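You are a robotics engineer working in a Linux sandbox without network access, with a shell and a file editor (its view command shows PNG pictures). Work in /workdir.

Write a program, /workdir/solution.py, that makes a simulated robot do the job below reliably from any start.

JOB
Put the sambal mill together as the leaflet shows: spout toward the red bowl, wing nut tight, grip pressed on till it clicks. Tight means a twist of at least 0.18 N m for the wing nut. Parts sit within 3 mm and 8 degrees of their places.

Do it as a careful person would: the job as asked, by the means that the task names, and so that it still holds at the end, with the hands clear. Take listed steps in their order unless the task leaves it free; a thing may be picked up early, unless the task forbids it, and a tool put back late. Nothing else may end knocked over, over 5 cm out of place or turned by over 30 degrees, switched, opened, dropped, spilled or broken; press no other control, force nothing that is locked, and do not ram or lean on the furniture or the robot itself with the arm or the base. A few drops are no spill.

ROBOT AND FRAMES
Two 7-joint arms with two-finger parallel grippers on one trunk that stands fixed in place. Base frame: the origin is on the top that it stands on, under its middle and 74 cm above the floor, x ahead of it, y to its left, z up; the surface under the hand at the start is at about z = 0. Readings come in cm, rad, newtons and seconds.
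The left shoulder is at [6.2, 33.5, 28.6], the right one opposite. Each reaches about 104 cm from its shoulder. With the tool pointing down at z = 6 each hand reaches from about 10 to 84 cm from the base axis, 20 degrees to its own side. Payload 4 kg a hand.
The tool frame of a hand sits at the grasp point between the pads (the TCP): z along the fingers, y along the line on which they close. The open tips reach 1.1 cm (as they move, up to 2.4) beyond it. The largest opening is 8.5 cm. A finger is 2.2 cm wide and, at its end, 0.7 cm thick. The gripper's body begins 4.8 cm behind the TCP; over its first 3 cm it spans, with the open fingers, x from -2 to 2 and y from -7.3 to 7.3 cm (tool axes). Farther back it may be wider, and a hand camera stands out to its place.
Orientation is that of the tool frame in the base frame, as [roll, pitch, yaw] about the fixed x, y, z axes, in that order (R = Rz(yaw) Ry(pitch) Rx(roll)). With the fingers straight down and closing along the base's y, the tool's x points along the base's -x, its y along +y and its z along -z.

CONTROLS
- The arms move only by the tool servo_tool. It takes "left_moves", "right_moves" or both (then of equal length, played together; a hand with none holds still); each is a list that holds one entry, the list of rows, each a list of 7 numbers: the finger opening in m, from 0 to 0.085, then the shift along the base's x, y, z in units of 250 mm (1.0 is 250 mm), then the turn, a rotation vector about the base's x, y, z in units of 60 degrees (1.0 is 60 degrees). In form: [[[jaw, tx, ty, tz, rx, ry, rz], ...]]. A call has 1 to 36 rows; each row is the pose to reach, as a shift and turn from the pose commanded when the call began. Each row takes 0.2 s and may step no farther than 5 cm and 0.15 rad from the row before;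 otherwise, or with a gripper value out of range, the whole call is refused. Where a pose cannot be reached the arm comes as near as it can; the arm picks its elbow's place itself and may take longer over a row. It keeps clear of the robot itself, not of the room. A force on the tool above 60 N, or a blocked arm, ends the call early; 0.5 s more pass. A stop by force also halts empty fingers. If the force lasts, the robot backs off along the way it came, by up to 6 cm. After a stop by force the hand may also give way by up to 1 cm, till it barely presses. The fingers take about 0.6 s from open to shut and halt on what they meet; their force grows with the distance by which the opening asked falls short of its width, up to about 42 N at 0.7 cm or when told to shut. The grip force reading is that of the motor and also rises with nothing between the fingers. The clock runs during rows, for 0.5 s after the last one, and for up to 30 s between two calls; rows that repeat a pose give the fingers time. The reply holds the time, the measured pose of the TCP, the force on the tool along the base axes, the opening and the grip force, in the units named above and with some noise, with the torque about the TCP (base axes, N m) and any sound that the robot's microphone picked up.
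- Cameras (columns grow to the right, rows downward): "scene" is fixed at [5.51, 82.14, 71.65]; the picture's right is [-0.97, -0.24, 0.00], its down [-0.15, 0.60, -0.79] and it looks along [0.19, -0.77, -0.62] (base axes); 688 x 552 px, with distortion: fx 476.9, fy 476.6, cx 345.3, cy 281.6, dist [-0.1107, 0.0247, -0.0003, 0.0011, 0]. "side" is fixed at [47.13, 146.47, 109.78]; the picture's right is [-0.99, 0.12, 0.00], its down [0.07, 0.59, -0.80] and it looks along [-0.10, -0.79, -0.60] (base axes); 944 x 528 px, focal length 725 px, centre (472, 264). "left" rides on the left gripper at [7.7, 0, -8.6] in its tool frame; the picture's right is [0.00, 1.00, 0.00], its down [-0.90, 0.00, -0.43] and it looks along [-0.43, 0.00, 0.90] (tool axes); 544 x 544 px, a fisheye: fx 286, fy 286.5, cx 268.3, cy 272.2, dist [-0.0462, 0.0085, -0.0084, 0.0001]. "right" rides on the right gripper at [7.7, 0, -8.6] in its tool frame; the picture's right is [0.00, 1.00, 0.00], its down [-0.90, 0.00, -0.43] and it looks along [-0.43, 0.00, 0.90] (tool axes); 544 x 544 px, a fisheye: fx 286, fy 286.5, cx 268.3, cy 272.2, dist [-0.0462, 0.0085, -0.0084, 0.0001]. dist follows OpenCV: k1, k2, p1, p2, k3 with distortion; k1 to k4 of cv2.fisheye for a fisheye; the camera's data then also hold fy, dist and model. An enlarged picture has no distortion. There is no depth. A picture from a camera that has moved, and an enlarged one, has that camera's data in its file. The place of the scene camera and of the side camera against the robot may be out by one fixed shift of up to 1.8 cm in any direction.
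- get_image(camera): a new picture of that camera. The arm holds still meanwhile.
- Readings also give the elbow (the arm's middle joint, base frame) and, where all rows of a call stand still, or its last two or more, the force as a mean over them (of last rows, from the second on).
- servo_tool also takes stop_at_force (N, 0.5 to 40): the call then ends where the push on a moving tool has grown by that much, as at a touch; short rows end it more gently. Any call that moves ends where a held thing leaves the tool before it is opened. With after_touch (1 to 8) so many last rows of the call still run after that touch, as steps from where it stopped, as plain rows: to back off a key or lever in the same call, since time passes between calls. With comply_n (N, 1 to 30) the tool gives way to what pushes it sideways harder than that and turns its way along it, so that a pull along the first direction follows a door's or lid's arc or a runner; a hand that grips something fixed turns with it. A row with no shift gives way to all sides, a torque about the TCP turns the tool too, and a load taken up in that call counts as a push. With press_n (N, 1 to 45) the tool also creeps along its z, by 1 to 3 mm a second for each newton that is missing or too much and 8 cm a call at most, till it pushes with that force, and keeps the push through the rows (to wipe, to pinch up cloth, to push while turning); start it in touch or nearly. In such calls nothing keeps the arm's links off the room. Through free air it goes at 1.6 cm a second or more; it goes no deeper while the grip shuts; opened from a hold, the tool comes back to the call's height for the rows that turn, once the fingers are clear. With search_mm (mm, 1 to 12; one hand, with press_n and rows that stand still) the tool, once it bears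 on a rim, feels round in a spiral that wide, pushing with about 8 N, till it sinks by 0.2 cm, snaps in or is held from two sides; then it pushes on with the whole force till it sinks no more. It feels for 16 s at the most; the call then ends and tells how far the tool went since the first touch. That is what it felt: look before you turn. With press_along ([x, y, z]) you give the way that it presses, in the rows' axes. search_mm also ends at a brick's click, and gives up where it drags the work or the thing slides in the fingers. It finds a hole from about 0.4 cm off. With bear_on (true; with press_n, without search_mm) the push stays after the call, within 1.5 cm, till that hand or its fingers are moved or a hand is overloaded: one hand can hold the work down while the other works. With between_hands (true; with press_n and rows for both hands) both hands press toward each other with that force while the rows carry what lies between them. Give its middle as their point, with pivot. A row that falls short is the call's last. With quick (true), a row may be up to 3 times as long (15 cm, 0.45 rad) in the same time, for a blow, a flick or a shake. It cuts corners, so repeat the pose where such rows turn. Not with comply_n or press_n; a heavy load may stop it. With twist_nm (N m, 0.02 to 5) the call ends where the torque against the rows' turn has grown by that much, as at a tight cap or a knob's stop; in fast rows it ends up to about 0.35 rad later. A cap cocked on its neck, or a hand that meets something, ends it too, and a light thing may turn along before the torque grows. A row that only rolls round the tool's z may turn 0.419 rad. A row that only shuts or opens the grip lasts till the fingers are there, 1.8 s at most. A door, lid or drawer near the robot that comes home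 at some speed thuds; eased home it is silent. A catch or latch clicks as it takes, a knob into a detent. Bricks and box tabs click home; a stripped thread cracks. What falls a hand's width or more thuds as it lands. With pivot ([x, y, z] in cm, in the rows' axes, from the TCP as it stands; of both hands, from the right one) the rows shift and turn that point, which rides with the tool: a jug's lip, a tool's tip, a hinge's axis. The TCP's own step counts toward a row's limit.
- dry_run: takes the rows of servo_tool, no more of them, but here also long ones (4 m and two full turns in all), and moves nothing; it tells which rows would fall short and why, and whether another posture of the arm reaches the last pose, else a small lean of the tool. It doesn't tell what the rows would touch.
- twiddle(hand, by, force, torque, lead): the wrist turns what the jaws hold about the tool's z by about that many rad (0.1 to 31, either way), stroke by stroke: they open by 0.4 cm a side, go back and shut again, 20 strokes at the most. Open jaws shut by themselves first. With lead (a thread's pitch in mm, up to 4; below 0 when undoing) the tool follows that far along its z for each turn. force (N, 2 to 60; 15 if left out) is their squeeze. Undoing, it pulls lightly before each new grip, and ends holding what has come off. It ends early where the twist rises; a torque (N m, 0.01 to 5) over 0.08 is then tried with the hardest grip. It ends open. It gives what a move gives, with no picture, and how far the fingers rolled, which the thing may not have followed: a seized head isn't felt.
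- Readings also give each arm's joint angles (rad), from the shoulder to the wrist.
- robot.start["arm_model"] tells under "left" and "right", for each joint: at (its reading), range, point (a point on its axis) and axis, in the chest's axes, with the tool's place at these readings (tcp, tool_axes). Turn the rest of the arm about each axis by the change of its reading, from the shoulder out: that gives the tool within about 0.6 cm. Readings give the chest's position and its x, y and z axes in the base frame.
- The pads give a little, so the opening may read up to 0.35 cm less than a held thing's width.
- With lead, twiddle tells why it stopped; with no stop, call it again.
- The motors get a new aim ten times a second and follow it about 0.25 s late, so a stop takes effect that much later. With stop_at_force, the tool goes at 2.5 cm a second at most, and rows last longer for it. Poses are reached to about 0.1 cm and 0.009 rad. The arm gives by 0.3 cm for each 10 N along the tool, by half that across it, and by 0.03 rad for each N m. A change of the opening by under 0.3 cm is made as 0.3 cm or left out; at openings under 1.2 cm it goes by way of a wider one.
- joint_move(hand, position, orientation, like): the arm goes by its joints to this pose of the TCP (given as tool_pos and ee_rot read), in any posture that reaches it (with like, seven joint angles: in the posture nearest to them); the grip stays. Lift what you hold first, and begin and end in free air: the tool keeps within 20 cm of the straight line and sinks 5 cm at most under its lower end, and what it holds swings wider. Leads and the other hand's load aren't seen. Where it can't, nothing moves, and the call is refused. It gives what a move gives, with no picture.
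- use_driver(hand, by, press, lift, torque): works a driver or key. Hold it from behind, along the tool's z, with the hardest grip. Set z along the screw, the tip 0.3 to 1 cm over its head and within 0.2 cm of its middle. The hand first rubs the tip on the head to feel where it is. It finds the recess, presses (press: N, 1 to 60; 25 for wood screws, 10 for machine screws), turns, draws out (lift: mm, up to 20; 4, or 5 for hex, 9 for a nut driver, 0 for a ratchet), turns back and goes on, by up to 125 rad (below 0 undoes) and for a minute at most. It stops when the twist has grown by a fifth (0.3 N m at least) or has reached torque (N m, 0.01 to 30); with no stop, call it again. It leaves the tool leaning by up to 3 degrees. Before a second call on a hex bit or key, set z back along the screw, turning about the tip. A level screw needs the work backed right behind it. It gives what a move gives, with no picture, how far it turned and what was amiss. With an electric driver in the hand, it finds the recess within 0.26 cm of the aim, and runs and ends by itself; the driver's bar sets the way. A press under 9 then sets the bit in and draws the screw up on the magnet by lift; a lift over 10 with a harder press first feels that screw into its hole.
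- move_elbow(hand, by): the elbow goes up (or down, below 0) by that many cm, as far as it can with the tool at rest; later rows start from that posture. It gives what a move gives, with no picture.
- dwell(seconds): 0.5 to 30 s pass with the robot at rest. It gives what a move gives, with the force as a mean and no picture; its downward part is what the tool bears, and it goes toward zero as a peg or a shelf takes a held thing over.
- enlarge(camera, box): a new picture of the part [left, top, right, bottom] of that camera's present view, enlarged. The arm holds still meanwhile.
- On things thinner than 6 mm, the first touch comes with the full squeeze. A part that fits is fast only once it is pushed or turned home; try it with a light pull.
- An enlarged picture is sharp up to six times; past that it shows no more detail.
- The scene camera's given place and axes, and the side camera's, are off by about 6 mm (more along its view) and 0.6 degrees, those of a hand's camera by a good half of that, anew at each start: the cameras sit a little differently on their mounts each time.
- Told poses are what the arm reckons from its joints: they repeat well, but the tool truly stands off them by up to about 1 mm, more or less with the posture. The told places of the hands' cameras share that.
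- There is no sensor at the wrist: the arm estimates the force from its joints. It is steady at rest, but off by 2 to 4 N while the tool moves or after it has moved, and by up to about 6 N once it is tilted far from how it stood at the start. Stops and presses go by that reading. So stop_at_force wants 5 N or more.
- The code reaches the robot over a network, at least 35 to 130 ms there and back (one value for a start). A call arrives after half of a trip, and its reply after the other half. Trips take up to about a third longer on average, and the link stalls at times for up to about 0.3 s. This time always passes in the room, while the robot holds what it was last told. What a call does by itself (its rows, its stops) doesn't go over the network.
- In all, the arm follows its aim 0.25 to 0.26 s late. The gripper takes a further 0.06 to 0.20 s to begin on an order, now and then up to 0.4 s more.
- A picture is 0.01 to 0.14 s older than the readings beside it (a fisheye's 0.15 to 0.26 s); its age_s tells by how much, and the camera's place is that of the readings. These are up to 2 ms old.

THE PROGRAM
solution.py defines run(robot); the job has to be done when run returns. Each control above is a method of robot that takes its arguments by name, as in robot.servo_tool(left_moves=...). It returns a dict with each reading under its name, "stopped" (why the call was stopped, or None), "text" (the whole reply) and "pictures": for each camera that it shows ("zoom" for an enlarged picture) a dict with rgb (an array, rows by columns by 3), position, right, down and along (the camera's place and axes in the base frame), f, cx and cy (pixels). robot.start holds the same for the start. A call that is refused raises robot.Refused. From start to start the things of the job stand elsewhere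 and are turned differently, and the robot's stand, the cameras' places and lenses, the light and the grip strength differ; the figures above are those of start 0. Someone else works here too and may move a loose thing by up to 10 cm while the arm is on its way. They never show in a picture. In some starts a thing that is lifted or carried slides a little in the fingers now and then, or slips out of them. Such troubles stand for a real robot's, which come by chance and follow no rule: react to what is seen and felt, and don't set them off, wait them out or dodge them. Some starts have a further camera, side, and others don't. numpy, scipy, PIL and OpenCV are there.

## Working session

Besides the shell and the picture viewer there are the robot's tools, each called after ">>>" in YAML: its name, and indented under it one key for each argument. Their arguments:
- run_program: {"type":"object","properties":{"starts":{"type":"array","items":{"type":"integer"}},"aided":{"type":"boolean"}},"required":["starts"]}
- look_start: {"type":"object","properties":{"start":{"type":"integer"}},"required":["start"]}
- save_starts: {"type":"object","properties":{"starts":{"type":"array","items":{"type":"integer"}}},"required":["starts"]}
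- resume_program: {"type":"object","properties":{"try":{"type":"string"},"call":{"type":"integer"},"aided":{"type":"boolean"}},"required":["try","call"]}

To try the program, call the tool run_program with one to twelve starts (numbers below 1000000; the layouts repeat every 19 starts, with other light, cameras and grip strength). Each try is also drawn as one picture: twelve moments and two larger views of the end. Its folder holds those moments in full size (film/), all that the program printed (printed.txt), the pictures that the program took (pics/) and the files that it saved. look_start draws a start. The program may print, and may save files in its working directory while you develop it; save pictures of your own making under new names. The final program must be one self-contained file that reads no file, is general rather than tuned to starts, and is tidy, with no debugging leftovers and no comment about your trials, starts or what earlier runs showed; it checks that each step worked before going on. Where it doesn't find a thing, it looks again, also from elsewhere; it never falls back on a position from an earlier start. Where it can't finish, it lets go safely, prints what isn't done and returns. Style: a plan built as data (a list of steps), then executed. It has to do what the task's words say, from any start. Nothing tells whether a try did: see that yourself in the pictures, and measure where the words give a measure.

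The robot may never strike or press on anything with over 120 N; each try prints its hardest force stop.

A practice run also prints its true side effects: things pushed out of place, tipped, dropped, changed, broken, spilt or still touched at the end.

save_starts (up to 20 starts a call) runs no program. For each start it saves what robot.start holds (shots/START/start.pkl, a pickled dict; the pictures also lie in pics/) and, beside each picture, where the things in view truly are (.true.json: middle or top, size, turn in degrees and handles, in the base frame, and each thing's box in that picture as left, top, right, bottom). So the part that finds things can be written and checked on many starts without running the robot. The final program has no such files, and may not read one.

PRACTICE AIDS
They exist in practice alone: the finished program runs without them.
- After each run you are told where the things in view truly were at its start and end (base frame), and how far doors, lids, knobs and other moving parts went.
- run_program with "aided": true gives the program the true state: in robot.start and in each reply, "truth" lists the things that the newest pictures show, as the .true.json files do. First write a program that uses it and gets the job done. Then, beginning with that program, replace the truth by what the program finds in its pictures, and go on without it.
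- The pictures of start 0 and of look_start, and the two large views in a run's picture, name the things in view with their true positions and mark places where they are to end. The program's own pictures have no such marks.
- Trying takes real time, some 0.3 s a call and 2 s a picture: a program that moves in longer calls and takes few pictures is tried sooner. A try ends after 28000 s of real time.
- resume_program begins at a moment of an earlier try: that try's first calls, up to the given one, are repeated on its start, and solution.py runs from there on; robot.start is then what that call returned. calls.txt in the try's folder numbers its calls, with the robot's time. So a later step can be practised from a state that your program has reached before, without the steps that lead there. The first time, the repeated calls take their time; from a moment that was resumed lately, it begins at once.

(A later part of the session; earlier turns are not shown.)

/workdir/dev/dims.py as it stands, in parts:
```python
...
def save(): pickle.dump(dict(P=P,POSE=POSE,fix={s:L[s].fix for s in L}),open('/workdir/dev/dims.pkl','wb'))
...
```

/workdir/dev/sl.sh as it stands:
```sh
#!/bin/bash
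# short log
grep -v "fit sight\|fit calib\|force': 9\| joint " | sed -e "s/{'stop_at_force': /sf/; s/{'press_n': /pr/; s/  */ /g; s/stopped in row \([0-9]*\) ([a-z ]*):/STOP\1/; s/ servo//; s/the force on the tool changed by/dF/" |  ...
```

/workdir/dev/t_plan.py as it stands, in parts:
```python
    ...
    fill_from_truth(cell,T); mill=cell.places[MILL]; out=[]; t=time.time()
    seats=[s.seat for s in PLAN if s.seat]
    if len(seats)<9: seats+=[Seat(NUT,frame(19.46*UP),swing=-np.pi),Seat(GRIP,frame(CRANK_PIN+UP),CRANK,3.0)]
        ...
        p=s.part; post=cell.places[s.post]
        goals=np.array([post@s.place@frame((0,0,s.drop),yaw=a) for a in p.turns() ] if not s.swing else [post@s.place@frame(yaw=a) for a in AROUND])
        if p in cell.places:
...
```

```bash
cd /workdir; sed -i 's/seats=\[s.seat for s in PLAN if s.seat\]/seats=[s.seat for s in PLAN if s.action in (slide_on,start_nut)]/; s/post@s.place/cell.places[s.base]@s.place/g' dev/t_plan.py; (timeout 500 python dev/t_plan.py 0 1 2 3 4 5 6 7 8 9 > /tmp/a.txt 2>&1 & timeout 500 python dev/t_plan.py 10 11 12 13 14 15 16 17 18 >/tmp/b.txt 2>&1; wait); cat /tmp/a.txt /tmp/b.txt | sed 's/lower:.*hoppe:[a-z0-9]*//' | cut -c1-150
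```

```text
0 spout:r18w0.4  crank:l0w1.6 nylon:l0 wing:STAGE l32w1.8 crank:r0 (6s)
1 spout:l18w0.4  crank:l18w1.6 nylon:l0 wing:STAGE l46w1.8 crank:l18 (5s)
2 spout:r18w0.4  crank:r0w1.6 nylon:l0 wing:r0w1.8 crank:r18 (6s)
3 spout:r10w3.2  crank:r18w1.6 nylon:l0 wing:r0w1.8 crank:r18 (6s)
4 spout:l18w0.4  crank:l0w1.6 nylon:l0 wing:l0w1.8 crank:l18 (5s)
5 spout:l18w0.4  crank:l0w1.6 nylon:STAGE l32 wing:r0w1.8 crank:r18 (7s)
6 spout:r18w0.4  crank:STAGE l18w0.8 nylon:l0 wing:STAGE l32w1.8 crank:r0 (7s)
7 spout:l18w0.4  crank:l0w1.6 nylon:r0 wing:l0w1.8 crank:l18 (4s)
8 spout:r10w3.2  crank:l0w1.6 nylon:l0 wing:STAGE l32w1.8 crank:r0 (6s)
9 spout:l18w0.4  crank:r0w1.6 nylon:r0 wing:STAGE l18w1.8 crank:l0 (7s)
10 spout:r10w3.2  crank:l0w1.6 nylon:l0 wing:STAGE r18w1.8 crank:l18 (13s)
11 spout:r18w0.4  crank:r32w1.6 nylon:l0 wing:r0w1.8 crank:r18 (10s)
12 spout:l18w0.4  crank:STAGE l18w2.9 nylon:l0 wing:STAGE r18w1.8 crank:r18 (7s)
13 spout:r10w3.2  crank:l0w1.6 nylon:l0 wing:STAGE r18w4.0 crank:r0 (5s)
14 spout:r10w3.2  crank:l0w1.6 nylon:l0 wing:l0w1.8 crank:l0 (7s)
15 spout:r18w0.4  crank:STAGE l18w0.8 nylon:l0 wing:STAGE r18w1.8 crank:l18 (8s)
16 spout:r10w3.2  crank:STAGE r46w1.6 nylon:l0 wing:STAGE r18w1.8 crank:r0 (10s)
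17 spout:r18w0.4  crank:l18w1.6 nylon:l0 wing:STAGE l46w1.8 crank:r0 (5s)
18 spout:l18w0.4  crank:l18w1.6 nylon:r0 wing:STAGE l18w1.8 crank:l0 (6s)
```

>>> run_program:
  starts: [20,22,24,25,26,28,31,35]
  aided: true

```text
start 20: the program ran to its end; ended at 886 s after 447 calls; force stops 0; side effects: none; picture: runs/019_start20/film.png
truly, at the start (base frame, cm): spouted pan middle [38.4, 44.5, 1.2], turned -75.0 degrees; lower burr middle [21.5, 46.3, 1.5], turned 98.0 degrees; brass spacer middle [20.4, -2.6, 1.9], turned -90.0 degrees; upper burr middle [17.3, -30.0, 4.7], turned 86.0 degrees; hopper middle [34.4, -19.6, 2.9], turned 39.0 degrees; crank middle [10.9, -4.7, 1.5], turned -63.0 degrees; nylon washer middle [20.5, -8.2, 2.1], turned -90.0 degrees; wing nut middle [9.8, 41.2, 1.0], turned -63.0 degrees; crank grip middle [21.1, 57.8, 2.9], turned 84.0 degrees
truly, at the end (base frame, cm): spouted pan middle [29.0, 15.0, 6.7], turned -90.0 degrees; lower burr middle [29.0, 13.0, 7.4], turned 30.0 degrees; brass spacer middle [29.1, 13.0, 8.9], turned 0.0 degrees; upper burr middle [29.0, 13.0, 13.9], turned 89.0 degrees; hopper middle [29.0, 13.0, 13.7], turned 29.0 degrees; crank middle [28.8, 8.0, 18.5], turned -93.0 degrees; nylon washer middle [29.1, 13.0, 19.0], turned -3.0 degrees; wing nut middle [29.0, 13.0, 20.5], turned -26.0 degrees; crank grip middle [28.5, 3.0, 20.9], turned -32.0 degrees; sealed chilli tub middle [45.0, -37.0, 4.0], turned -90.0 degrees; sealed shallot tub middle [45.0, 63.0, 4.0], turned -90.0 degrees
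pan on the boss, spout toward the bowl: the spouted pan is no longer where it was
[438] heard: snap
The mill is assembled.

start 22: the program ran to its end; ended at 890 s after 464 calls; force stops 0; side effects: mill nut is still touched; picture: runs/019_start22/film.png
truly, at the start (base frame, cm): spouted pan middle [26.7, 25.4, 1.2], turned 157.0 degrees; lower burr middle [29.0, 9.5, 1.5], turned -7.0 degrees; brass spacer middle [3.2, -10.7, 1.9], turned -79.0 degrees; upper burr middle [-5.5, -25.7, 4.7], turned 102.0 degrees; hopper middle [24.9, -22.4, 2.9], turned 25.0 degrees; crank middle [37.3, -37.4, 1.5], turned 50.0 degrees; nylon washer middle [4.2, -16.2, 2.1], turned -79.0 degrees; wing nut middle [9.8, 9.2, 1.0], turned -68.0 degrees; crank grip middle [5.0, 22.9, 2.9], turned 14.0 degrees; leaflet middle [50.7, -7.4, 13.3], turned -87.0 degrees; sambal bowl middle [19.0, 9.5, 2.1], turned 180.0 degrees
truly, at the end (base frame, cm): spouted pan middle [19.0, -0.1, 6.7], turned -90.0 degrees; lower burr middle [19.0, -2.0, 7.4], turned -36.0 degrees; brass spacer middle [19.0, -2.0, 8.9], turned 179.0 degrees; upper burr middle [19.0, -2.1, 13.9], turned 149.0 degrees; hopper middle [19.0, -2.1, 13.7], turned 14.0 degrees; crank middle [18.8, -7.0, 18.5], turned -92.0 degrees; nylon washer middle [19.0, -2.0, 19.0], turned -2.0 degrees; wing nut middle [19.0, -2.0, 20.5], turned -7.0 degrees; crank grip middle [5.0, 22.9, 2.9], turned 14.0 degrees; sambal bowl middle [19.0, 9.5, 2.1], turned 180.0 degrees; peg board middle [3.7, -13.5, 1.0], turned -79.0 degrees; leaflet middle [50.7, -7.4, 13.3], turned -87.0 degrees; sealed shallot tub middle [35.0, 48.0, 4.0], turned -90.0 degrees
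pan on the boss, spout toward the bowl: the spouted pan is no longer where it was
lower burr on the boss: the lower burr is no longer where it was
wing nut tight: the wing nut is not to be seen on the mill
wing nut started on the thread: the wing nut did not come up: stopped in row 5 (left hand): the force on the tool changed by as much as was asked; the commanded pose now lies on the row's line, as far along as the tool got
wing nut started on the thread: the wing nut is not properly in the fingers
wing nut started on the thread: the wing nut did not come up: stopped in row 4 (left hand): the force on the tool changed by as much as was asked; the commanded pose now lies on the row's line, as far along as the tool got
wing nut started on the thread: the wing nut is not properly in the fingers
wing nut started on the thread: the wing nut did not come up: stopped in row 5 (right hand): the force on the tool changed by as much as was asked; the commanded pose now lies on the row's line, as far along as the tool got
Clearing the right hand: the right arm was stopped: stopped (right hand): the arm was blocked (hand on something outside); the commanded pose is now the measured one
Not done: wing nut started on the thread; wing nut tight; grip on the crank's pin; grip pressed home; overtight

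start 24: the program ran to its end; ended at 849 s after 463 calls; force stops 0; side effects: none; picture: runs/019_start24/film.png
truly, at the start (base frame, cm): spouted pan middle [25.5, 24.0, 1.2], turned -78.0 degrees; lower burr middle [9.4, 4.7, 1.5], turned -87.0 degrees; brass spacer middle [12.2, -17.1, 1.9], turned -101.0 degrees; upper burr middle [-0.5, -13.9, 4.7], turned -154.0 degrees; hopper middle [30.4, -29.6, 2.9], turned 23.0 degrees; crank middle [30.8, -16.1, 1.5], turned 167.0 degrees; nylon washer middle [11.1, -22.6, 2.1], turned -101.0 degrees; wing nut middle [11.3, 12.5, 1.0], turned -27.0 degrees; crank grip middle [12.7, 25.8, 2.9], turned 4.0 degrees; sambal bowl middle [24.0, 9.5, 2.1], turned 180.0 degrees; leaflet middle [55.1, -14.0, 13.3], turned -94.0 degrees
truly, at the end (base frame, cm): spouted pan middle [24.0, -0.1, 6.7], turned -89.0 degrees; lower burr middle [24.0, -2.0, 7.4], turned -151.0 degrees; brass spacer middle [24.0, -2.0, 8.9], turned 97.0 degrees; upper burr middle [24.0, -2.0, 13.9], turned 88.0 degrees; hopper middle [24.0, -2.1, 13.7], turned -2.0 degrees; crank middle [23.7, -7.0, 18.5], turned -93.0 degrees; nylon washer middle [24.1, -1.9, 19.0], turned 3.0 degrees; wing nut middle [24.0, -2.0, 20.5], turned 59.0 degrees; crank grip middle [12.7, 25.8, 2.9], turned 4.0 degrees; sealed shallot tub middle [40.0, 48.0, 4.0], turned -90.0 degrees; sealed chilli tub middle [40.0, -52.0, 4.0], turned -90.0 degrees
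lower burr on the boss: the lower burr is no longer where it was
[237] heard: thud
crank on the upper burr's hexagon: the left arm was stopped: stopped (left hand): the held thing left the tool; the commanded pose is now the measured one
wing nut tight: the wing nut is not to be seen on the mill
wing nut started on the thread: the wing nut is not properly in the fingers
wing nut started on the thread: the wing nut did not come up: stopped in row 4 (left hand): the force on the tool changed by as much as was asked; the commanded pose now lies on the row's line, as far along as the tool got
wing nut started on the thread: the wing nut did not come up: stopped in row 5 (left hand): the force on the tool changed by as much as was asked; the commanded pose now lies on the row's line, as far along as the tool got
wing nut started on the thread: the wing nut did not come up: stopped in row 5 (left hand): the force on the tool changed by as much as was asked; the commanded pose now lies on the row's line, as far along as the tool got
wing nut started on the thread: the wing nut is not properly in the fingers
Not done: wing nut started on the thread; wing nut tight; grip on the crank's pin; grip pressed home; overtight

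start 25: the program ran to its end; ended at 903 s after 449 calls; force stops 0; side effects: none; picture: runs/019_start25/film.png
truly, at the start (base frame, cm): spouted pan middle [35.0, 40.6, 1.2], turned 150.0 degrees; lower burr middle [5.6, 20.5, 1.5], turned -98.0 degrees; brass spacer middle [16.5, -6.2, 1.9], turned -58.0 degrees; upper burr middle [40.3, 2.4, 4.7], turned -147.0 degrees; hopper middle [42.4, -19.4, 2.9], turned -69.0 degrees; crank middle [21.4, 5.3, 1.5], turned -88.0 degrees; nylon washer middle [19.5, -11.0, 2.1], turned -58.0 degrees; wing nut middle [15.9, 44.4, 1.0], turned -154.0 degrees; crank grip middle [16.0, 12.4, 2.9], turned 17.0 degrees; leaflet middle [60.9, 10.3, 13.3], turned -89.0 degrees; sambal bowl middle [29.0, 19.5, 2.1], turned 180.0 degrees
truly, at the end (base frame, cm): spouted pan middle [29.1, 9.9, 6.7], turned -90.0 degrees; lower burr middle [29.0, 7.9, 7.4], turned -89.0 degrees; brass spacer middle [29.0, 7.9, 8.9], turned -8.0 degrees; upper burr middle [29.0, 8.0, 13.9], turned 89.0 degrees; hopper middle [28.9, 8.0, 13.7], turned 106.0 degrees; crank middle [28.8, 3.0, 18.5], turned -92.0 degrees; nylon washer middle [29.1, 8.0, 19.0], turned -4.0 degrees; wing nut middle [29.0, 8.0, 20.5], turned 148.0 degrees; crank grip middle [28.6, -2.0, 20.9], turned -91.0 degrees; sealed chilli tub middle [45.0, -42.0, 4.0], turned -90.0 degrees; sealed shallot tub middle [45.0, 58.0, 4.0], turned -90.0 degrees
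[440] heard: snap
The mill is assembled.

start 26: the program ran to its end; ended at 913 s after 460 calls; force stops 0; side effects: none; picture: runs/019_start26/film.png
truly, at the start (base frame, cm): spouted pan middle [46.3, 52.7, 1.2], turned 61.0 degrees; lower burr middle [10.3, 48.6, 1.5], turned 164.0 degrees; brass spacer middle [24.1, 9.3, 1.9], turned -115.0 degrees; upper burr middle [7.0, 11.6, 4.7], turned 24.0 degrees; hopper middle [36.2, 8.4, 2.9], turned 176.0 degrees; crank middle [12.8, -7.7, 1.5], turned 163.0 degrees; nylon washer middle [21.8, 4.2, 2.1], turned -115.0 degrees; wing nut middle [34.8, 54.6, 1.0], turned 94.0 degrees; crank grip middle [18.3, 56.5, 2.9], turned 68.0 degrees; leaflet middle [58.5, 16.6, 13.3], turned -78.0 degrees; sambal bowl middle [29.0, 34.5, 2.1], turned 180.0 degrees; peg board middle [22.9, 6.8, 1.0], turned -115.0 degrees
truly, at the end (base frame, cm): spouted pan middle [29.1, 25.0, 6.7], turned -91.0 degrees; lower burr middle [29.0, 23.0, 7.4], turned 30.0 degrees; upper burr middle [29.0, 23.0, 13.9], turned -31.0 degrees; hopper middle [29.1, 23.0, 13.7], turned 163.0 degrees; crank middle [28.9, 18.0, 18.5], turned -91.0 degrees; nylon washer middle [29.1, 23.0, 19.0], turned -4.0 degrees; wing nut middle [29.0, 23.0, 20.5], turned -131.0 degrees; crank grip middle [18.3, 56.5, 2.9], turned 68.0 degrees; sealed chilli tub middle [45.0, -27.0, 4.0], turned -90.0 degrees; sambal bowl middle [29.0, 34.5, 2.1], turned 180.0 degrees
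wing nut tight: the wing nut is not to be seen on the mill
wing nut started on the thread: the wing nut is not properly in the fingers
wing nut started on the thread: the wing nut is not properly in the fingers
wing nut started on the thread: the wing nut is not properly in the fingers
wing nut started on the thread: the wing nut is not properly in the fingers
wing nut started on the thread: the wing nut is not properly in the fingers
Not done: wing nut started on the thread; wing nut tight; grip on the crank's pin; grip pressed home; overtight

start 28: the program ran to its end; ended at 293 s after 164 calls; force stops 0; side effects: none; picture: runs/019_start28/film.png
truly, at the start (base frame, cm): spouted pan middle [35.6, 50.3, 1.2], turned -26.0 degrees; lower burr middle [32.8, 26.1, 1.5], turned 16.0 degrees; brass spacer middle [10.6, 11.4, 1.9], turned -100.0 degrees; upper burr middle [28.5, 35.0, 4.7], turned 172.0 degrees; hopper middle [21.7, 3.6, 2.9], turned -62.0 degrees; crank middle [-3.3, 17.8, 1.5], turned -112.0 degrees; nylon washer middle [9.6, 5.9, 2.1], turned -100.0 degrees; wing nut middle [17.9, 54.1, 1.0], turned 105.0 degrees; crank grip middle [5.5, 68.5, 2.9], turned 19.0 degrees; leaflet middle [48.2, 18.6, 13.3], turned -90.0 degrees
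truly, at the end (base frame, cm): spouted pan middle [19.1, 24.9, 6.7], turned -90.0 degrees; lower burr middle [45.7, 48.0, 1.5], turned 6.0 degrees; brass spacer middle [10.6, 11.4, 1.9], turned -100.0 degrees; upper burr middle [28.5, 35.0, 4.7], turned 172.0 degrees; hopper middle [21.7, 3.6, 2.9], turned -62.0 degrees; crank middle [-3.3, 17.8, 1.5], turned -112.0 degrees; nylon washer middle [9.6, 5.9, 2.1], turned -100.0 degrees; wing nut middle [17.9, 54.1, 1.0], turned 105.0 degrees; crank grip middle [5.5, 68.5, 2.9], turned 19.0 degrees; sealed chilli tub middle [35.0, -27.0, 4.0], turned -90.0 degrees
pan on the boss, spout toward the bowl: the spouted pan is not to be seen where the fingers should hold it
pan on the boss, spout toward the bowl: the spouted pan is not to be seen where the fingers should hold it
lower burr on the boss: the lower burr is no longer where it was
lower burr on the boss: the lower burr is no longer where it was
lower burr on the boss: the lower burr is no longer where it was
lower burr on the boss: the lower burr is no longer where it was
lower burr on the boss: the lower burr is no longer where it was
Not done: lower burr on the boss; brass spacer in the lower burr; upper burr on the spacer; hopper on the upper burr; crank on the upper burr's hexagon; nylon washer on the crank; wing nut started on the thread; wing nut tight; grip on the crank's pin; grip pressed home; overtight

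start 31: the program ran to its end; ended at 747 s after 409 calls; force stops 0; side effects: none; picture: runs/019_start31/film.png
truly, at the start (base frame, cm): spouted pan middle [26.3, 28.4, 1.2], turned -11.0 degrees; lower burr middle [39.4, 2.5, 1.5], turned -14.0 degrees; brass spacer middle [20.6, -12.7, 1.9], turned -87.0 degrees; upper burr middle [-5.3, -12.4, 4.7], turned 170.0 degrees; hopper middle [25.3, -29.4, 2.9], turned 153.0 degrees; crank middle [14.4, -38.5, 1.5], turned -99.0 degrees; nylon washer middle [20.9, -18.2, 2.1], turned -87.0 degrees; wing nut middle [20.2, 44.9, 1.0], turned 85.0 degrees; crank grip middle [4.4, 23.2, 2.9], turned 110.0 degrees; leaflet middle [54.5, 1.8, 13.3], turned -89.0 degrees; sambal bowl middle [24.0, 14.5, 2.1], turned 180.0 degrees; peg board middle [20.8, -15.5, 1.0], turned -87.0 degrees
truly, at the end (base frame, cm): spouted pan middle [24.0, 4.9, 6.7], turned -90.0 degrees; lower burr middle [24.0, 3.0, 7.4], turned -150.0 degrees; upper burr middle [24.0, 3.0, 13.9], turned 149.0 degrees; hopper middle [24.5, 2.4, 14.1], turned 87.0 degrees; crank middle [23.9, -2.1, 18.2], turned -91.0 degrees; nylon washer middle [24.0, 3.0, 19.2], turned -6.0 degrees; wing nut middle [24.0, 3.0, 21.3], turned -89.0 degrees; crank grip middle [4.4, 23.2, 2.9], turned 110.0 degrees; sambal bowl middle [24.0, 14.5, 2.1], turned 180.0 degrees; peg board middle [20.8, -15.5, 1.0], turned -87.0 degrees; leaflet middle [54.5, 1.8, 13.3], turned -89.0 degrees; sealed shallot tub middle [40.0, 53.0, 4.0], turned -90.0 degrees
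lower burr on the boss: the lower burr is no longer where it was
hopper on the upper burr: the hopper is no longer where it was
wing nut started on the thread: the right arm has no free way
wing nut started on the thread: the right arm refused: row 1 steps farther than a row can; nothing moved
wing nut started on the thread: the right arm refused: row 1 steps farther than a row can; nothing moved
wing nut started on the thread: the right arm refused: row 1 steps farther than a row can; nothing moved
wing nut started on the thread: the right arm refused: row 1 steps farther than a row can; nothing moved
Clearing the right hand: the right arm was stopped: stopped (right hand): the held thing left the tool; the commanded pose is now the measured one
Not done: wing nut started on the thread; wing nut tight; grip on the crank's pin; grip pressed home; overtight

start 35: the program ran to its end; ended at 814 s after 391 calls; force stops 0; side effects: none; picture: runs/019_start35/film.png
truly, at the start (base frame, cm): spouted pan middle [34.2, 19.7, 1.2], turned 179.0 degrees; lower burr middle [3.6, -12.2, 1.5], turned -110.0 degrees; brass spacer middle [16.3, -18.5, 1.9], turned -87.0 degrees; upper burr middle [27.3, -28.1, 4.7], turned -89.0 degrees; hopper middle [23.5, -41.7, 2.9], turned 44.0 degrees; crank middle [5.8, -44.3, 1.5], turned -26.0 degrees; nylon washer middle [16.5, -24.1, 2.1], turned -87.0 degrees; wing nut middle [12.6, 20.5, 1.0], turned -180.0 degrees; crank grip middle [10.4, 15.1, 2.9], turned -81.0 degrees; leaflet middle [47.1, -15.6, 13.3], turned -103.0 degrees; sambal bowl middle [19.0, 4.5, 2.1], turned 180.0 degrees
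truly, at the end (base frame, cm): spouted pan middle [19.0, -5.1, 6.7], turned -90.0 degrees; lower burr middle [19.0, -7.0, 7.4], turned -91.0 degrees; brass spacer middle [19.1, -7.0, 8.9], turned -67.0 degrees; upper burr middle [19.0, -7.0, 13.9], turned 150.0 degrees; hopper middle [19.1, -7.1, 13.7], turned -179.0 degrees; crank middle [19.0, -12.1, 18.2], turned -90.0 degrees; nylon washer middle [19.0, -7.0, 19.1], turned 3.0 degrees; wing nut middle [19.0, -7.0, 20.9], turned 155.0 degrees; crank grip middle [10.4, 15.1, 2.9], turned -81.0 degrees; sealed shallot tub middle [35.0, 43.0, 4.0], turned -90.0 degrees; sealed chilli tub middle [35.0, -57.0, 4.0], turned -90.0 degrees
crank on the upper burr's hexagon: the crank is no longer where it was
wing nut tight: the wing nut is not properly in the fingers
wing nut tight: neither hand can turn the wing nut
wing nut tight: neither hand can turn the wing nut
wing nut tight: neither hand can turn the wing nut
wing nut tight: neither hand can turn the wing nut
Not done: wing nut tight; grip on the crank's pin; grip pressed home; overtight
```

```bash
cd /workdir; for n in 20 25; do grep "OVER" runs/019_start$n/log.txt; done; for n in 20 22 24 25 26 35; do echo "## $n"; awk '/== wing nut tight/{f=1} /TIGHT|TROUBLE/{if(f){print; getline; getline; getline; print; exit}} f&&/went/{printf "%s ",$2} f&&/snap/{printf "%s|",$2}' runs/019_start$n/log.txt | cut -c1-520; done
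```

```text
## 20
180.0 [20.1,|180.2 [20.1,|180.3 [20.0,|180.1 [19.9,|179.7 [19.9,|180.3 [19.8,|179.9 [19.7,|179.6 [19.7,|179.8 [19.6,|180.0 [19.6,|180.4 [19.5,|50.2 [19.5,|2.2 [19.5,|   TIGHT z 19.51
    fit inspect wing nut [-0.1  -0.03 -0.1 ] [-0.2  0.4 25. ] sup 0.68
## 22
180.1 [20.1,|180.2 [20.1,|179.8 [20.0,|180.3 [19.9,|138.9 [19.9,|14.4 [19.9,|26.1 [19.9,|113.5 [19.8,|14.0 [19.8,|52.7 [19.8,|180.4 [19.7,|179.8 [19.7,|179.9 [19.6,|179.8 [19.6,|179.7 [19.5,|21.8 [19.5,|8.1 [19.5,|   TIGHT z 19.46
    fit inspect wing nut [ 0.01 -0.18  0.03] [-3.5 -1.5 18.8] sup 0.39
## 24
180.1 [20.1,|179.9 [20.1,|180.5 [20.0,|179.7 [19.9,|179.9 [19.9,|180.2 [19.8,|179.8 [19.7,|180.2 [19.7,|179.8 [19.6,|179.8 [19.6,|180.1 [19.5,|59.6 [19.5,|1.1 [19.5,|   TIGHT z 19.6
    fit inspect wing nut [ 0.06  0.12 -0.02] [ 4.1  2.3 18.7] sup 0.38
## 25
180.4 [20.1,|179.6 [20.1,|180.4 [20.0,|179.7 [19.9,|179.9 [19.9,|180.0 [19.8,|180.6 [19.7,|179.7 [19.7,|179.8 [19.6,|180.0 [19.6,|180.3 [19.5,|57.5 [19.5,|1.7 [19.5,|   TIGHT z 19.47
    fit inspect wing nut [-0.17 -0.08 -0.22] [-0.7  0.2 23.7] sup 0.58
## 26
180.3 [20.1,|179.6 [20.1,|180.5 [20.0,|180.0 [19.9,|180.1 [19.9,|180.1 [19.8,|179.9 [19.7,|179.8 [19.7,|179.9 [19.6,|179.7 [19.6,|180.5 [19.5,|43.3 [19.5,|9.5 [19.5,|   TIGHT z 19.57
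    fit inspect wing nut [-0.03  0.04 -0.11] [ 3.4  0.6 18.4] sup 0.40
## 35
180.4 [20.1,|179.7 [20.1,|180.0 [20.0,|179.8 [19.9,|180.0 [19.9,|  TROUBLE the wing nut is not properly in the fingers
== wing nut tight cpu 135
```

```bash
cd /workdir; python dev/mont.py /tmp/m.jpg 2 750 $(for n in 22 24 26 20; do ls runs/019_start$n/*inspect_nut.jpg | head -1; done); cat dev/mont.py
```

```text
import sys
from PIL import Image, ImageDraw
out=sys.argv[1]; cols=int(sys.argv[2]); sz=int(sys.argv[3]); fs=sys.argv[4:]
rows=(len(fs)+cols-1)//cols
W=Image.new('RGB',(cols*sz,rows*sz))
for n,f in enumerate(fs):
    im=Image.open(f).convert('RGB'); s=sz/max(im.size); im=im.resize((int(im.size[0]*s),int(im.size[1]*s)),Image.LANCZOS)
    ImageDraw.Draw(im).text((3,3),'/'.join(f.split('/')[-3:]).replace('/pics','').replace('.png','')[-30:],fill=(255,255,0))
    W.paste(im,((n%cols)*sz,(n//cols)*sz))
W.save(out)
```

```bash
cd /workdir; cat > dev/stack.py <<'EOF'
import sys
from PIL import Image, ImageDraw
out=sys.argv[1]; cols=int(sys.argv[2]); w=int(sys.argv[3]); ims=[]
for f in sys.argv[4:]:
    im=Image.open(f).convert('RGB'); im=im.resize((w,int(im.size[1]*w/im.size[0])),Image.LANCZOS)
    ImageDraw.Draw(im).text((3,3),'/'.join(f.split('/')[-2:])[-40:],fill=(255,0,255)); ims.append(im)
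h=max(i.size[1] for i in ims); W=Image.new('RGB',(cols*w,h*((len(ims)+cols-1)//cols)))
for n,im in enumerate(ims): W.paste(im,((n%cols)*w,(n//cols)*h))
W.save(out)
EOF
python dev/stack.py /tmp/m.jpg 2 700 $(for n in 22 24 26 20; do ls runs/019_start$n/*inspect_nut.jpg | head -1; done); awk '/== wing nut tight/{f=1} f' runs/019_start20/log.txt | grep -A14 "went 180.4" | dev/sl.sh 130 | tail -13; awk '/== wing nut tight/{f=1} f' runs/019_start35/log.txt | grep -B9 -m1 TROUBLE | dev/sl.sh 150
```

```text
[388 768s] l [29.16 12.99 22.3 ] z=19.53 F [1.1 0.6 0.8] Mz 0.12 w 5.54 
[389 771s] l [28.9 13.02 22.3 ] z=19.53 F [ 0.3 -2. -0.5] Mz 0.11 w 5.54 
[390 773s] l [28.91 13. 22.3 ] z=19.53 F [-0.1 -3.5 0.1] Mz 0.11 w 1.72 
[391 776s] l {'twist_nm': 0.3} [28.94 13.05 22.28] z=19.51 F [3.8 0.2 2.1] Mz -0.04 w 1.72 STOP12 the torque grew by the amount as
 went 50.2
 snap [19.5, 21.6] -25.0 crank [17.0, 20.0] -93.0 washer [18.6, 19.5] -3.0
[393 778s] l {'twist_nm': 0.3} [28.93 13.07 22.28] z=19.51 F [1.3 0. 2.9] Mz 0.18 w 1.72 STOP4 the torque grew by the amount asked
 went 2.2
 snap [19.5, 21.6] -26.0 crank [17.0, 20.0] -93.0 washer [18.6, 19.5] -3.0
 TIGHT z 19.51
[395 779s] l [28.93 13.07 22.27] F [ 1.3 -0.1 2.3] Mz 0.21 w 2.64 
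[396 781s] l [28.95 13.03 31.22] F [ 0.7 -0.3 0. ] Mz 0.04 w 2.64 
 fit inspect wing nut [-0.1 -0.03 -0.1 ] [-0.2 0.4 25. ] sup 0.68
[379 785s] r [18.95 -6.66 22.65] z=20.01 F [-1.8 -1.1 -2.1] Mz -0.01 w 5.51 
[380 788s] r [19.28 -7.98 22.56] z=19.92 F [-0.4 -1.3 -2.1] Mz 0.19 w 5.51 
[381 790s] r [19.29 -8.03 22.61] z=19.97 F [-0.3 -2.1 -1.2] Mz 0.18 w 1.73 
[382 794s] r {'twist_nm': 0.3} [19.1 -7.29 22.73] z=20.09 F [-5.3 14.2 -2.4] Mz 0.16 w 1.73 
 went 180.0
 snap [19.9, 22.0] 128.0 crank [16.2, 20.2] -90.0 washer [18.6, 19.7] 3.0
[384 796s] r [19.1 -7.29 22.72] z=20.08 F [-0.7 1.3 -2.4] Mz 0.13 w 5.51 
[385 799s] r [19.35 -8.34 22.56] z=19.92 F [-1.1 0.3 -1.3] Mz 0.05 w 5.51 
[386 800s] r [19.86 -8.25 22.67] z=20.03 F [10.1 2.2 0.4] Mz -0.08 w 2.75 
 TROUBLE the wing nut is not properly in the fingers
```

View /tmp/m.jpg

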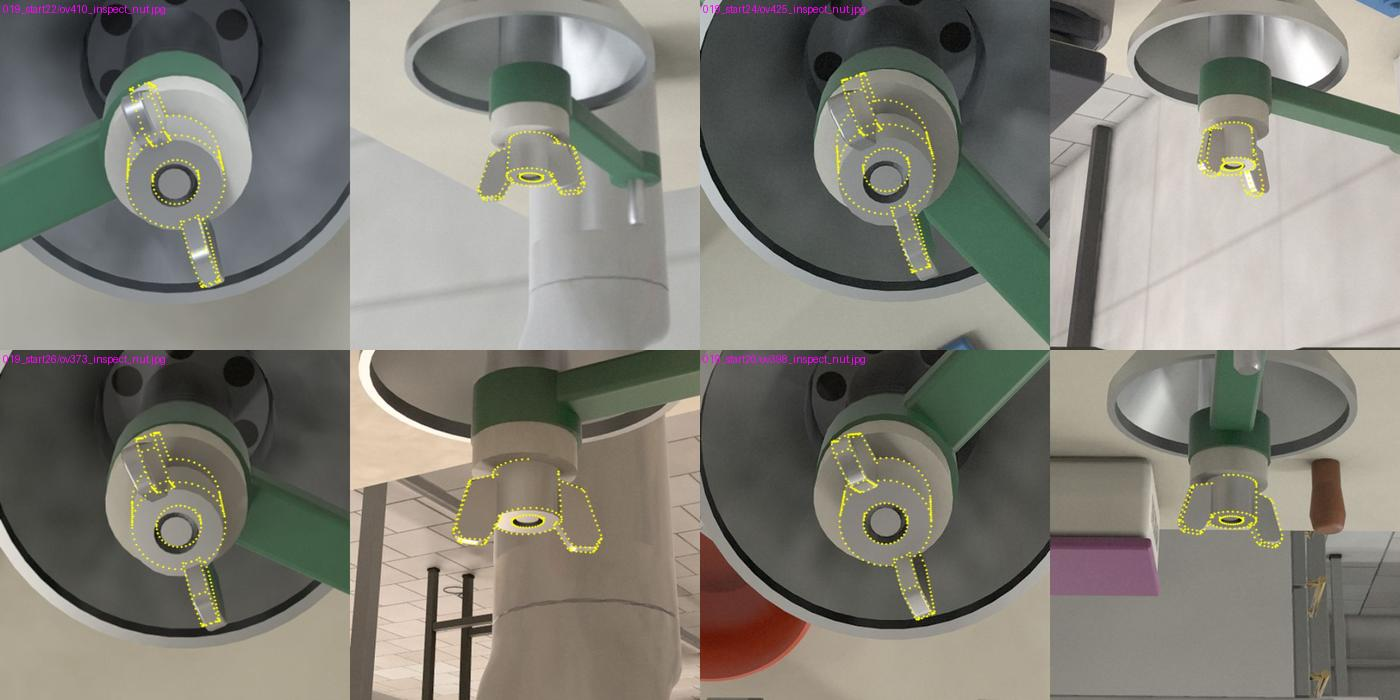

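```bash
cd /workdir; awk '/== wing nut started/{f=1} f' runs/019_start35/log.txt | grep -v "snap\|went\|fit \|joint" | sed -n '13,38p' | sed 's/  */ /g; s/ servo//' | cut -c1-110; grep -A8 "== overtight" runs/019_start20/log.txt | cut -c1-100
```

```text
[333 695s] r [25.46 17.91 11.22] F [-1.2 1.5 -2.8] Mz 0.15 w 3.35 
[337 707s] r {'stop_at_force': 9.0} [23.09 19.87 8.23] F [ 0.5 0.7 -2. ] Mz 0.05 w 3.35 
[339 709s] r {'stop_at_force': 9.0} [23.13 19.81 5.2 ] F [-1.7 0.6 -0.8] Mz 0.02 w 3.35 
[341 712s] r {'stop_at_force': 9.0} [23.01 19.87 2.7 ] F [ 0.5 -2.6 -0.7] Mz 0.11 w 3.35 
[343 713s] r [23.02 19.86 2.71] F [ 0.6 -2.6 -0.8] Mz 0.11 w 1.84 
[344 714s] r [23.04 19.86 4.76] z=2.05 F [ 0. 2.9 -4.8] Mz 0.07 w 1.84 
[345 716s] r [23.03 19.82 11.8 ] z=9.09 F [ 0.6 -0.3 -3.3] Mz -0.04 w 1.84 
[347 720s] l [35. 46.52 42.55] F [ 2.3 0. -0.1] Mz 0.06 w 8.53 
[352 730s] r {'stop_at_force': 12.0} [19.04 -7.08 24.29] z=21.67 F [-1.3 0.3 -1.6] Mz 0.23 w 1.84 
[355 732s] r {'stop_at_force': 12.0} [19.06 -7.05 23.85] z=21.21 F [-0.5 2.1 0.2] Mz 0.18 w 1.84 
[356 736s] r {'stop_at_force': 7.0} [19.08 -7.07 22.94] z=20.30 F [ 0.4 0.7 -0.5] Mz 0.2 w 1.84 stopped in row
[357 741s] r {'press_n': 4.0} [19.02 -6.91 22.86] z=20.22 F [-1.9 -0.5 4.4] Mz 0.1 w 1.84 
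[358 743s] r {'stop_at_force': 7.0} [19.03 -6.91 22.86] z=20.22 F [-1.6 1.7 -2.7] Mz 0.06 w 1.84 stopped in ro
[359 744s] r [19.06 -7.02 22.87] z=20.23 F [-0.6 -0.3 -2.6] Mz 0.0 w 5.51 
[360 748s] r [19.05 -7.11 22.86] z=20.22 F [-0.5 1.3 -3.8] Mz -0.01 w 5.51 
[361 749s] r [19.07 -7.11 22.88] z=20.24 F [-0.8 -0.2 -3.3] Mz -0.07 w 1.84 
 TRUTH {'centre': [19.0, -7.0, 21.2], 'yaw': -74.0, 'tilt': 0, 'foot_top_z': [20.2, 22.3]}
STATE 8 361
== wing nut tight cpu 135
[362 754s] r {'twist_nm': 0.3} [19.02 -6.89 22.85] z=20.21 F [-4.4 5.9 -4.4] Mz 0.06 w 1.84 
[364 756s] r [19.02 -6.89 22.85] z=20.21 F [-1.6 0.8 -3.6] Mz 0.03 w 5.56 
[365 759s] r [19.14 -7.12 22.8 ] z=20.16 F [ 0.4 0.6 -2.9] Mz 0.17 w 5.56 
[366 760s] r [19.08 -7.14 22.82] z=20.18 F [ 1.3 0. -1.9] Mz 0.14 w 1.84 
[367 764s] r {'twist_nm': 0.3} [19.07 -7.09 22.79] z=20.15 F [-0.5 1. 0.8] Mz 0.09 w 1.73 
[369 765s] r [19.05 -7.16 22.77] z=20.13 F [-1. -0.6 -0.4] Mz 0.17 w 5.56 
[370 768s] r [19.14 -7.27 22.77] z=20.13 F [-0.2 -0.2 -2.8] Mz 0.15 w 5.56 
== overtight cpu 121
STATE 12 445
[446 879s] l joint  [35.01 46.53 42.58]  F [ 0.7 -0.9  1.6] Mz 0.2 w 8.51 
[447 886s] r joint  [ 34.99 -46.58  42.62]  F [0.5 3.3 1.3] Mz 0.07 w 8.48 
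```

```bash
cd /workdir; grep -n "TRUTH\|TROUBLE\|^==\|inspect\|REFUSED" runs/019_start31/log.txt | sed -n '12,40p' | sed 's/  */ /g' | cut -c1-130; awk '/== wing nut started/{f=1} f' runs/019_start31/log.txt | grep -v "snap\|went\|fit sight" | sed 's/  */ /g; s/ servo//' | cut -c1-100 | grep -B7 -A6 -m1 TROUBLE
```

```text
144: TRUTH moved brass spacer [23.9, 3.0, 9.7] -> [24.0, 3.0, 8.9] 95.0
147: fit inspect brass spacer [-0.04 -0.05 0.08] [-0.2 -0.1 0. ] sup 0.72
148: TRUTH {'centre': [24.0, 3.0, 8.9], 'yaw': 95.0, 'tilt': 0, 'foot_top_z': [8.6, 9.2]}
150:== upper burr on the spacer cpu 56
179: fit inspect upper burr [-0.01 -0.03 -0. ] [-0.1 -0.1 1.2] sup 0.64
180: TRUTH {'centre': [24.0, 3.0, 13.9], 'yaw': 150.0, 'tilt': 0, 'foot_top_z': [9.2, 18.6]}
182:== hopper on the upper burr cpu 69
194: TROUBLE the hopper is no longer where it was
196:== hopper on the upper burr cpu 71
226: fit inspect hopper [-0.03 -0.01 0.05] [0.1 0.1 0. ] sup 0.61
227: TRUTH {'centre': [24.1, 2.9, 13.7], 'yaw': 91.0, 'tilt': 0, 'foot_top_z': [10.8, 16.6]}
229:== crank on the upper burr's hexagon cpu 88
277: fit inspect crank [0.09 0.04 0.12] [ 4.1 -1. 0.9] sup 0.82
278: TRUTH {'centre': [24.0, -2.1, 18.2], 'yaw': -90.0, 'tilt': 4, 'foot_top_z': [16.2, 20.2]}
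280:== nylon washer on the crank cpu 111
308: fit inspect nylon washer [-0.08 0.06 0.07] [ 4.1 -1. 0. ] sup 0.91
309: TRUTH {'centre': [24.0, 3.0, 19.2], 'yaw': -6.0, 'tilt': 4, 'foot_top_z': [18.6, 19.7]}
311:== wing nut started on the thread cpu 117
326: REFUSED the right arm refused: it found no way there; nothing moved
327: REFUSED the right arm refused: it found no way there; nothing moved
328: REFUSED the right arm refused: it found no way there; nothing moved
329: REFUSED the right arm refused: it found no way there; nothing moved
330: TROUBLE the right arm has no free way
331:== wing nut started on the thread cpu 120
332: REFUSED the right arm refused: it found no way there; nothing moved
344: REFUSED the right arm refused: row 1 steps farther than a row can; nothing moved
345: TROUBLE the right arm refused: row 1 steps farther than a row can; nothing moved
347:== wing nut started on the thread cpu 125
357: REFUSED the right arm refused: row 1 steps farther than a row can; nothing moved
[346 656s] r [20.37 44.27 2.77] F [ 0.8 -2. -0.7] Mz 0.15 w 1.72 
[347 657s] r [20.37 44.32 4.89] z=2.12 F [ 0.8 -0.8 -1.7] Mz 0.06 w 1.72 
[348 659s] r [20.37 44.32 11.87] z=9.10 F [ 1.1 -1.6 -2.7] Mz 0.21 w 1.72 
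 REFUSED the right arm refused: it found no way there; nothing moved
 REFUSED the right arm refused: it found no way there; nothing moved
 REFUSED the right arm refused: it found no way there; nothing moved
 REFUSED the right arm refused: it found no way there; nothing moved
 TROUBLE the right arm has no free way
== wing nut started on the thread cpu 120
 REFUSED the right arm refused: it found no way there; nothing moved
[349 666s] r joint [24.58 21.21 33.08] z=30.32 F [ 1.6 -3.2 -0.7] Mz 0.08 w 1.72 
[350 672s] r joint [17.59 11.64 26.24] z=23.42 F [ 0.8 -0.9 1.1] Mz 0.01 w 1.72 
[351 676s] r joint [23.59 2.58 26.63] z=23.86 F [ 0.7 -1.4 -3.5] Mz 0.17 w 1.72 
[352 677s] l [35. 46.51 42.57] F [-1. 0.7 0.1] Mz -0.25 w 8.48 
```

```bash
cd /workdir; grep "TRUTH\|TROUBLE\|^==\|fit [fis]\|FIND" runs/019_start28/log.txt | sed 's/  */ /g' | cut -c1-120 | head -40; ls runs/019_start28/ov* | xargs -n1 basename | tr '\n' ' '
```

```text
== setup cpu 1
== pan on the boss, spout toward the bowl cpu 10
 fit sight spouted pan [ 0.07 -0.06 0. ] [ 0. 0. -0.2] sup 0.75
 fit sight spouted pan [ 0.02 -0.01 0. ] [ 0. 0. -0.] sup 0.74
 fit sight spouted pan [-0.02 -0.02 0. ] [0. 0. 0.1] sup 0.67
 fit sight spouted pan [0.04 0.01 0. ] [0. 0. 0.2] sup 0.74
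 fit fitted spouted pan [-0.02 0.04 -0.42] [-0.2 -0.7 2.2] sup 0.30 [-0.11 -0.16 0.16] [ 0.01 -0.12 0.23]
 fit fitted spouted pan [ 0.01 -0.01 -0.26] [-1.7 -0.3 1. ] sup 0.38 [-0.07 -0.13 0.01] [ 0.01 -0.05 0.11]
 TROUBLE the spouted pan is not to be seen where the fingers should hold it
== pan on the boss, spout toward the bowl cpu 17
 fit fitted spouted pan [-0.1 0.08 -0.41] [0.9 0.6 1. ] sup 0.30 [-0.1 -0.15 0.11] [-0.01 -0.23 -0.04]
 fit fitted spouted pan [ 0.04 -0.05 -0.16] [-1.7 0.4 0.5] sup 0.34 [-0.04 -0.08 -0.17] [-0. -0.25 0.07]
 TROUBLE the spouted pan is not to be seen where the fingers should hold it
== pan on the boss, spout toward the bowl cpu 21
 fit fitted spouted pan [-0.07 0.05 -0.36] [0.9 0.2 1.1] sup 0.29 [-0.09 -0.14 0.04] [-0.02 -0.18 0.07]
 fit fitted spouted pan [ 0.36 -0.25 0.38] [-5. 1.8 0.6] sup 0.78 [-0.06 -0.11 -0.08] [-0.01 -0.09 -0.15]
 fit fitted spouted pan [-0.08 -0.11 -0.17] [-0. -0. -0.1] sup 0.76 [ 0.11 -0.14 0.08] [-0.03 -0.27 -0.11]
 fit fitted spouted pan [ 0.09 -0.01 0.24] [ 0.2 0.1 -0.1] sup 0.82 [ 0.09 -0.05 -0.15] [-0.01 0. -0.27]
 fit inspect spouted pan [-0.02 0.03 0.05] [-0.2 0.1 -0.3] sup 0.66
 TRUTH {'centre': [19.1, 24.9, 6.7], 'yaw': -90.0, 'tilt': 0, 'foot_top_z': [5.5, 7.9]}
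== lower burr on the boss cpu 31
 fit sight lower burr [-0.03 0. 0. ] [0. 0. 0.] sup 0.88
 fit sight lower burr [0.01 0.05 0. ] [0. 0. 0.] sup 0.86
 fit sight lower burr [ 0.02 -0.01 0. ] [0. 0. 0.] sup 0.66
 fit sight lower burr [0.02 0.06 0. ] [0. 0. 0.] sup 0.87
 fit sight lower burr [0.01 0.1 0. ] [0. 0. 0.] sup 0.54
 TRUTH moved lower burr [51.2, 51.9, 1.5] -> [44.4, 47.0, 1.5] 2.0
 fit sight lower burr [ 0.46 -0.37 0. ] [0. 0. 0.] sup 0.09
 TROUBLE the lower burr is no longer where it was
== lower burr on the boss cpu 38
 FIND {'name': 'lower burr', 'centre': [44.4, 47.0, 1.5], 'size': [5.7, 5.7, 3.0], 'yaw': 2.0, 'tilt': 0, 'foot_top_z': 
 fit sight lower burr [-0.06 0.11 0. ] [0. 0. 0.] sup 0.94
 fit sight lower burr [ 0.01 -0.04 0. ] [0. 0. 0.] sup 0.90
 fit sight lower burr [0.12 0.18 0. ] [0. 0. 0.] sup 0.63
 fit sight lower burr [-0.11 -0.05 0. ] [0. 0. 0.] sup 0.36
 TROUBLE the lower burr is no longer where it was
== lower burr on the boss cpu 40
 FIND {'name': 'lower burr', 'centre': [44.4, 47.0, 1.5], 'size': [5.7, 5.7, 3.0], 'yaw': 2.0, 'tilt': 0, 'foot_top_z': 
 fit sight lower burr [-0.1 0.13 0. ] [0. 0. 0.] sup 0.84
 fit sight lower burr [-0.03 0.14 0. ] [0. 0. 0.] sup 0.39
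ov048_fitted_pan.jpg ov055_fitted_pan.jpg ov062_fitted_pan.jpg ov065_fitted_pan.jpg ov071_fitted_pan.jpg ov075_inspect_pan.jpg ov103_sight_burr.jpg ov105_sight_burr.jpg ov120_sight_burr.jpg ov131_sight_burr.jpg ov146_sight_burr.jpg ov159_sight_burr.jpg ov161_sight_burr.jpg 
```

```bash
cd /workdir; python dev/stack.py /tmp/a.jpg 1 750 runs/019_start28/ov048_fitted_pan.jpg runs/019_start28/ov062_fitted_pan.jpg; python dev/stack.py /tmp/b.jpg 2 375 runs/019_start28/ov{103,120,131,146}_sight_burr.jpg; python dev/stack.py /tmp/m.jpg 2 750 /tmp/a.jpg /tmp/b.jpg; awk '/== wing nut started/{f=1} f' runs/019_start31/log.txt | grep -v "snap\|went\|fit sight" | sed 's/  */ /g; s/ servo//' | cut -c1-125 | sed -n '26,36p;62,80p'
```

```text
[357 686s] r {'stop_at_force': 12.0} [23.47 2.78 24.42] z=21.60 F [-0.3 -2.2 -0.6] Mz 0.31 w 1.72 
 fit fitted wing nut [0.07 0.01 0.06] [-0.2 0.6 0.1] sup 0.61 [-0.05 0.04 0.02] [-0.09 0.12 -0.19]
[360 689s] r {'stop_at_force': 12.0} [23.36 2.76 23.95] z=21.19 F [ 3. -3.1 0.3] Mz 0.4 w 1.72 
[361 691s] r {'stop_at_force': 7.0} [23.45 2.75 23.1 ] z=20.34 F [ 2.3 -0.9 1.1] Mz 0.2 w 1.72 stopped in row 10 (right hand)
 REFUSED the right arm refused: row 1 steps farther than a row can; nothing moved
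 TROUBLE the right arm refused: row 1 steps farther than a row can; nothing moved
[362 694s] r {'stop_at_force': 20} [23.43 2.78 26.68] z=23.92 F [ 2.9 -2. -1.7] Mz 0.21 w 1.72 
== wing nut started on the thread cpu 125
[363 695s] r joint [23.42 2.76 26.64] z=23.88 F [ 2.7 -2. -1.7] Mz 0.21 w 1.72 
[364 696s] l [24.13 27.72 30.94] F [-0.6 1.5 0.5] Mz -0.22 w 8.48 
[365 697s] l joint [24.13 27.73 30.94] F [-0.6 1.7 0.4] Mz -0.23 w 8.48 
[389 730s] l joint [24.13 27.73 30.94] F [-0.9 1.5 0.7] Mz -0.19 w 8.48 
 fit fitted wing nut [-0.03 -0.02 -0.1 ] [-0. -0.7 -0.4] sup 0.67 [-0.07 -0.08 -0.01] [-0.12 0.11 -0.05]
 fit fitted wing nut [-0.07 -0.04 0.04] [-0.1 -0.7 -0.4] sup 0.66 [-0.07 -0.08 -0.01] [-0.12 0.11 -0.03]
[393 736s] r {'stop_at_force': 12.0} [23.5 2.67 24.54] z=21.62 F [ 0.2 -2.3 -0.1] Mz 0.26 w 1.72 
 fit fitted wing nut [0.08 0. 0.08] [-0.2 0.4 0.3] sup 0.65 [-0.07 0.07 -0.01] [-0.09 0.13 -0.13]
[396 738s] r {'stop_at_force': 12.0} [23.36 2.66 23.99] z=21.16 F [ 1.1 -1.5 0.2] Mz 0.22 w 1.72 
[397 741s] r {'stop_at_force': 7.0} [23.4 2.71 23.21] z=20.38 F [ 1.8 -4.4 5. ] Mz 0.32 w 1.72 
 REFUSED the right arm refused: row 1 steps farther than a row can; nothing moved
 TROUBLE the right arm refused: row 1 steps farther than a row can; nothing moved
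[398 744s] l joint [35. 46.48 42.57] F [-1.7 1.3 0.5] Mz -0.12 w 8.48 
 TRUTH moved hopper [24.1, 2.9, 13.7] -> [24.5, 2.4, 14.1] 87.0
[399 747s] r joint [27.59 -1.06 19.08] z=16.24 F [-0.4 -2. -0.7] Mz 0.2 w 0.88 stopped (right hand): the held thing left the 
```

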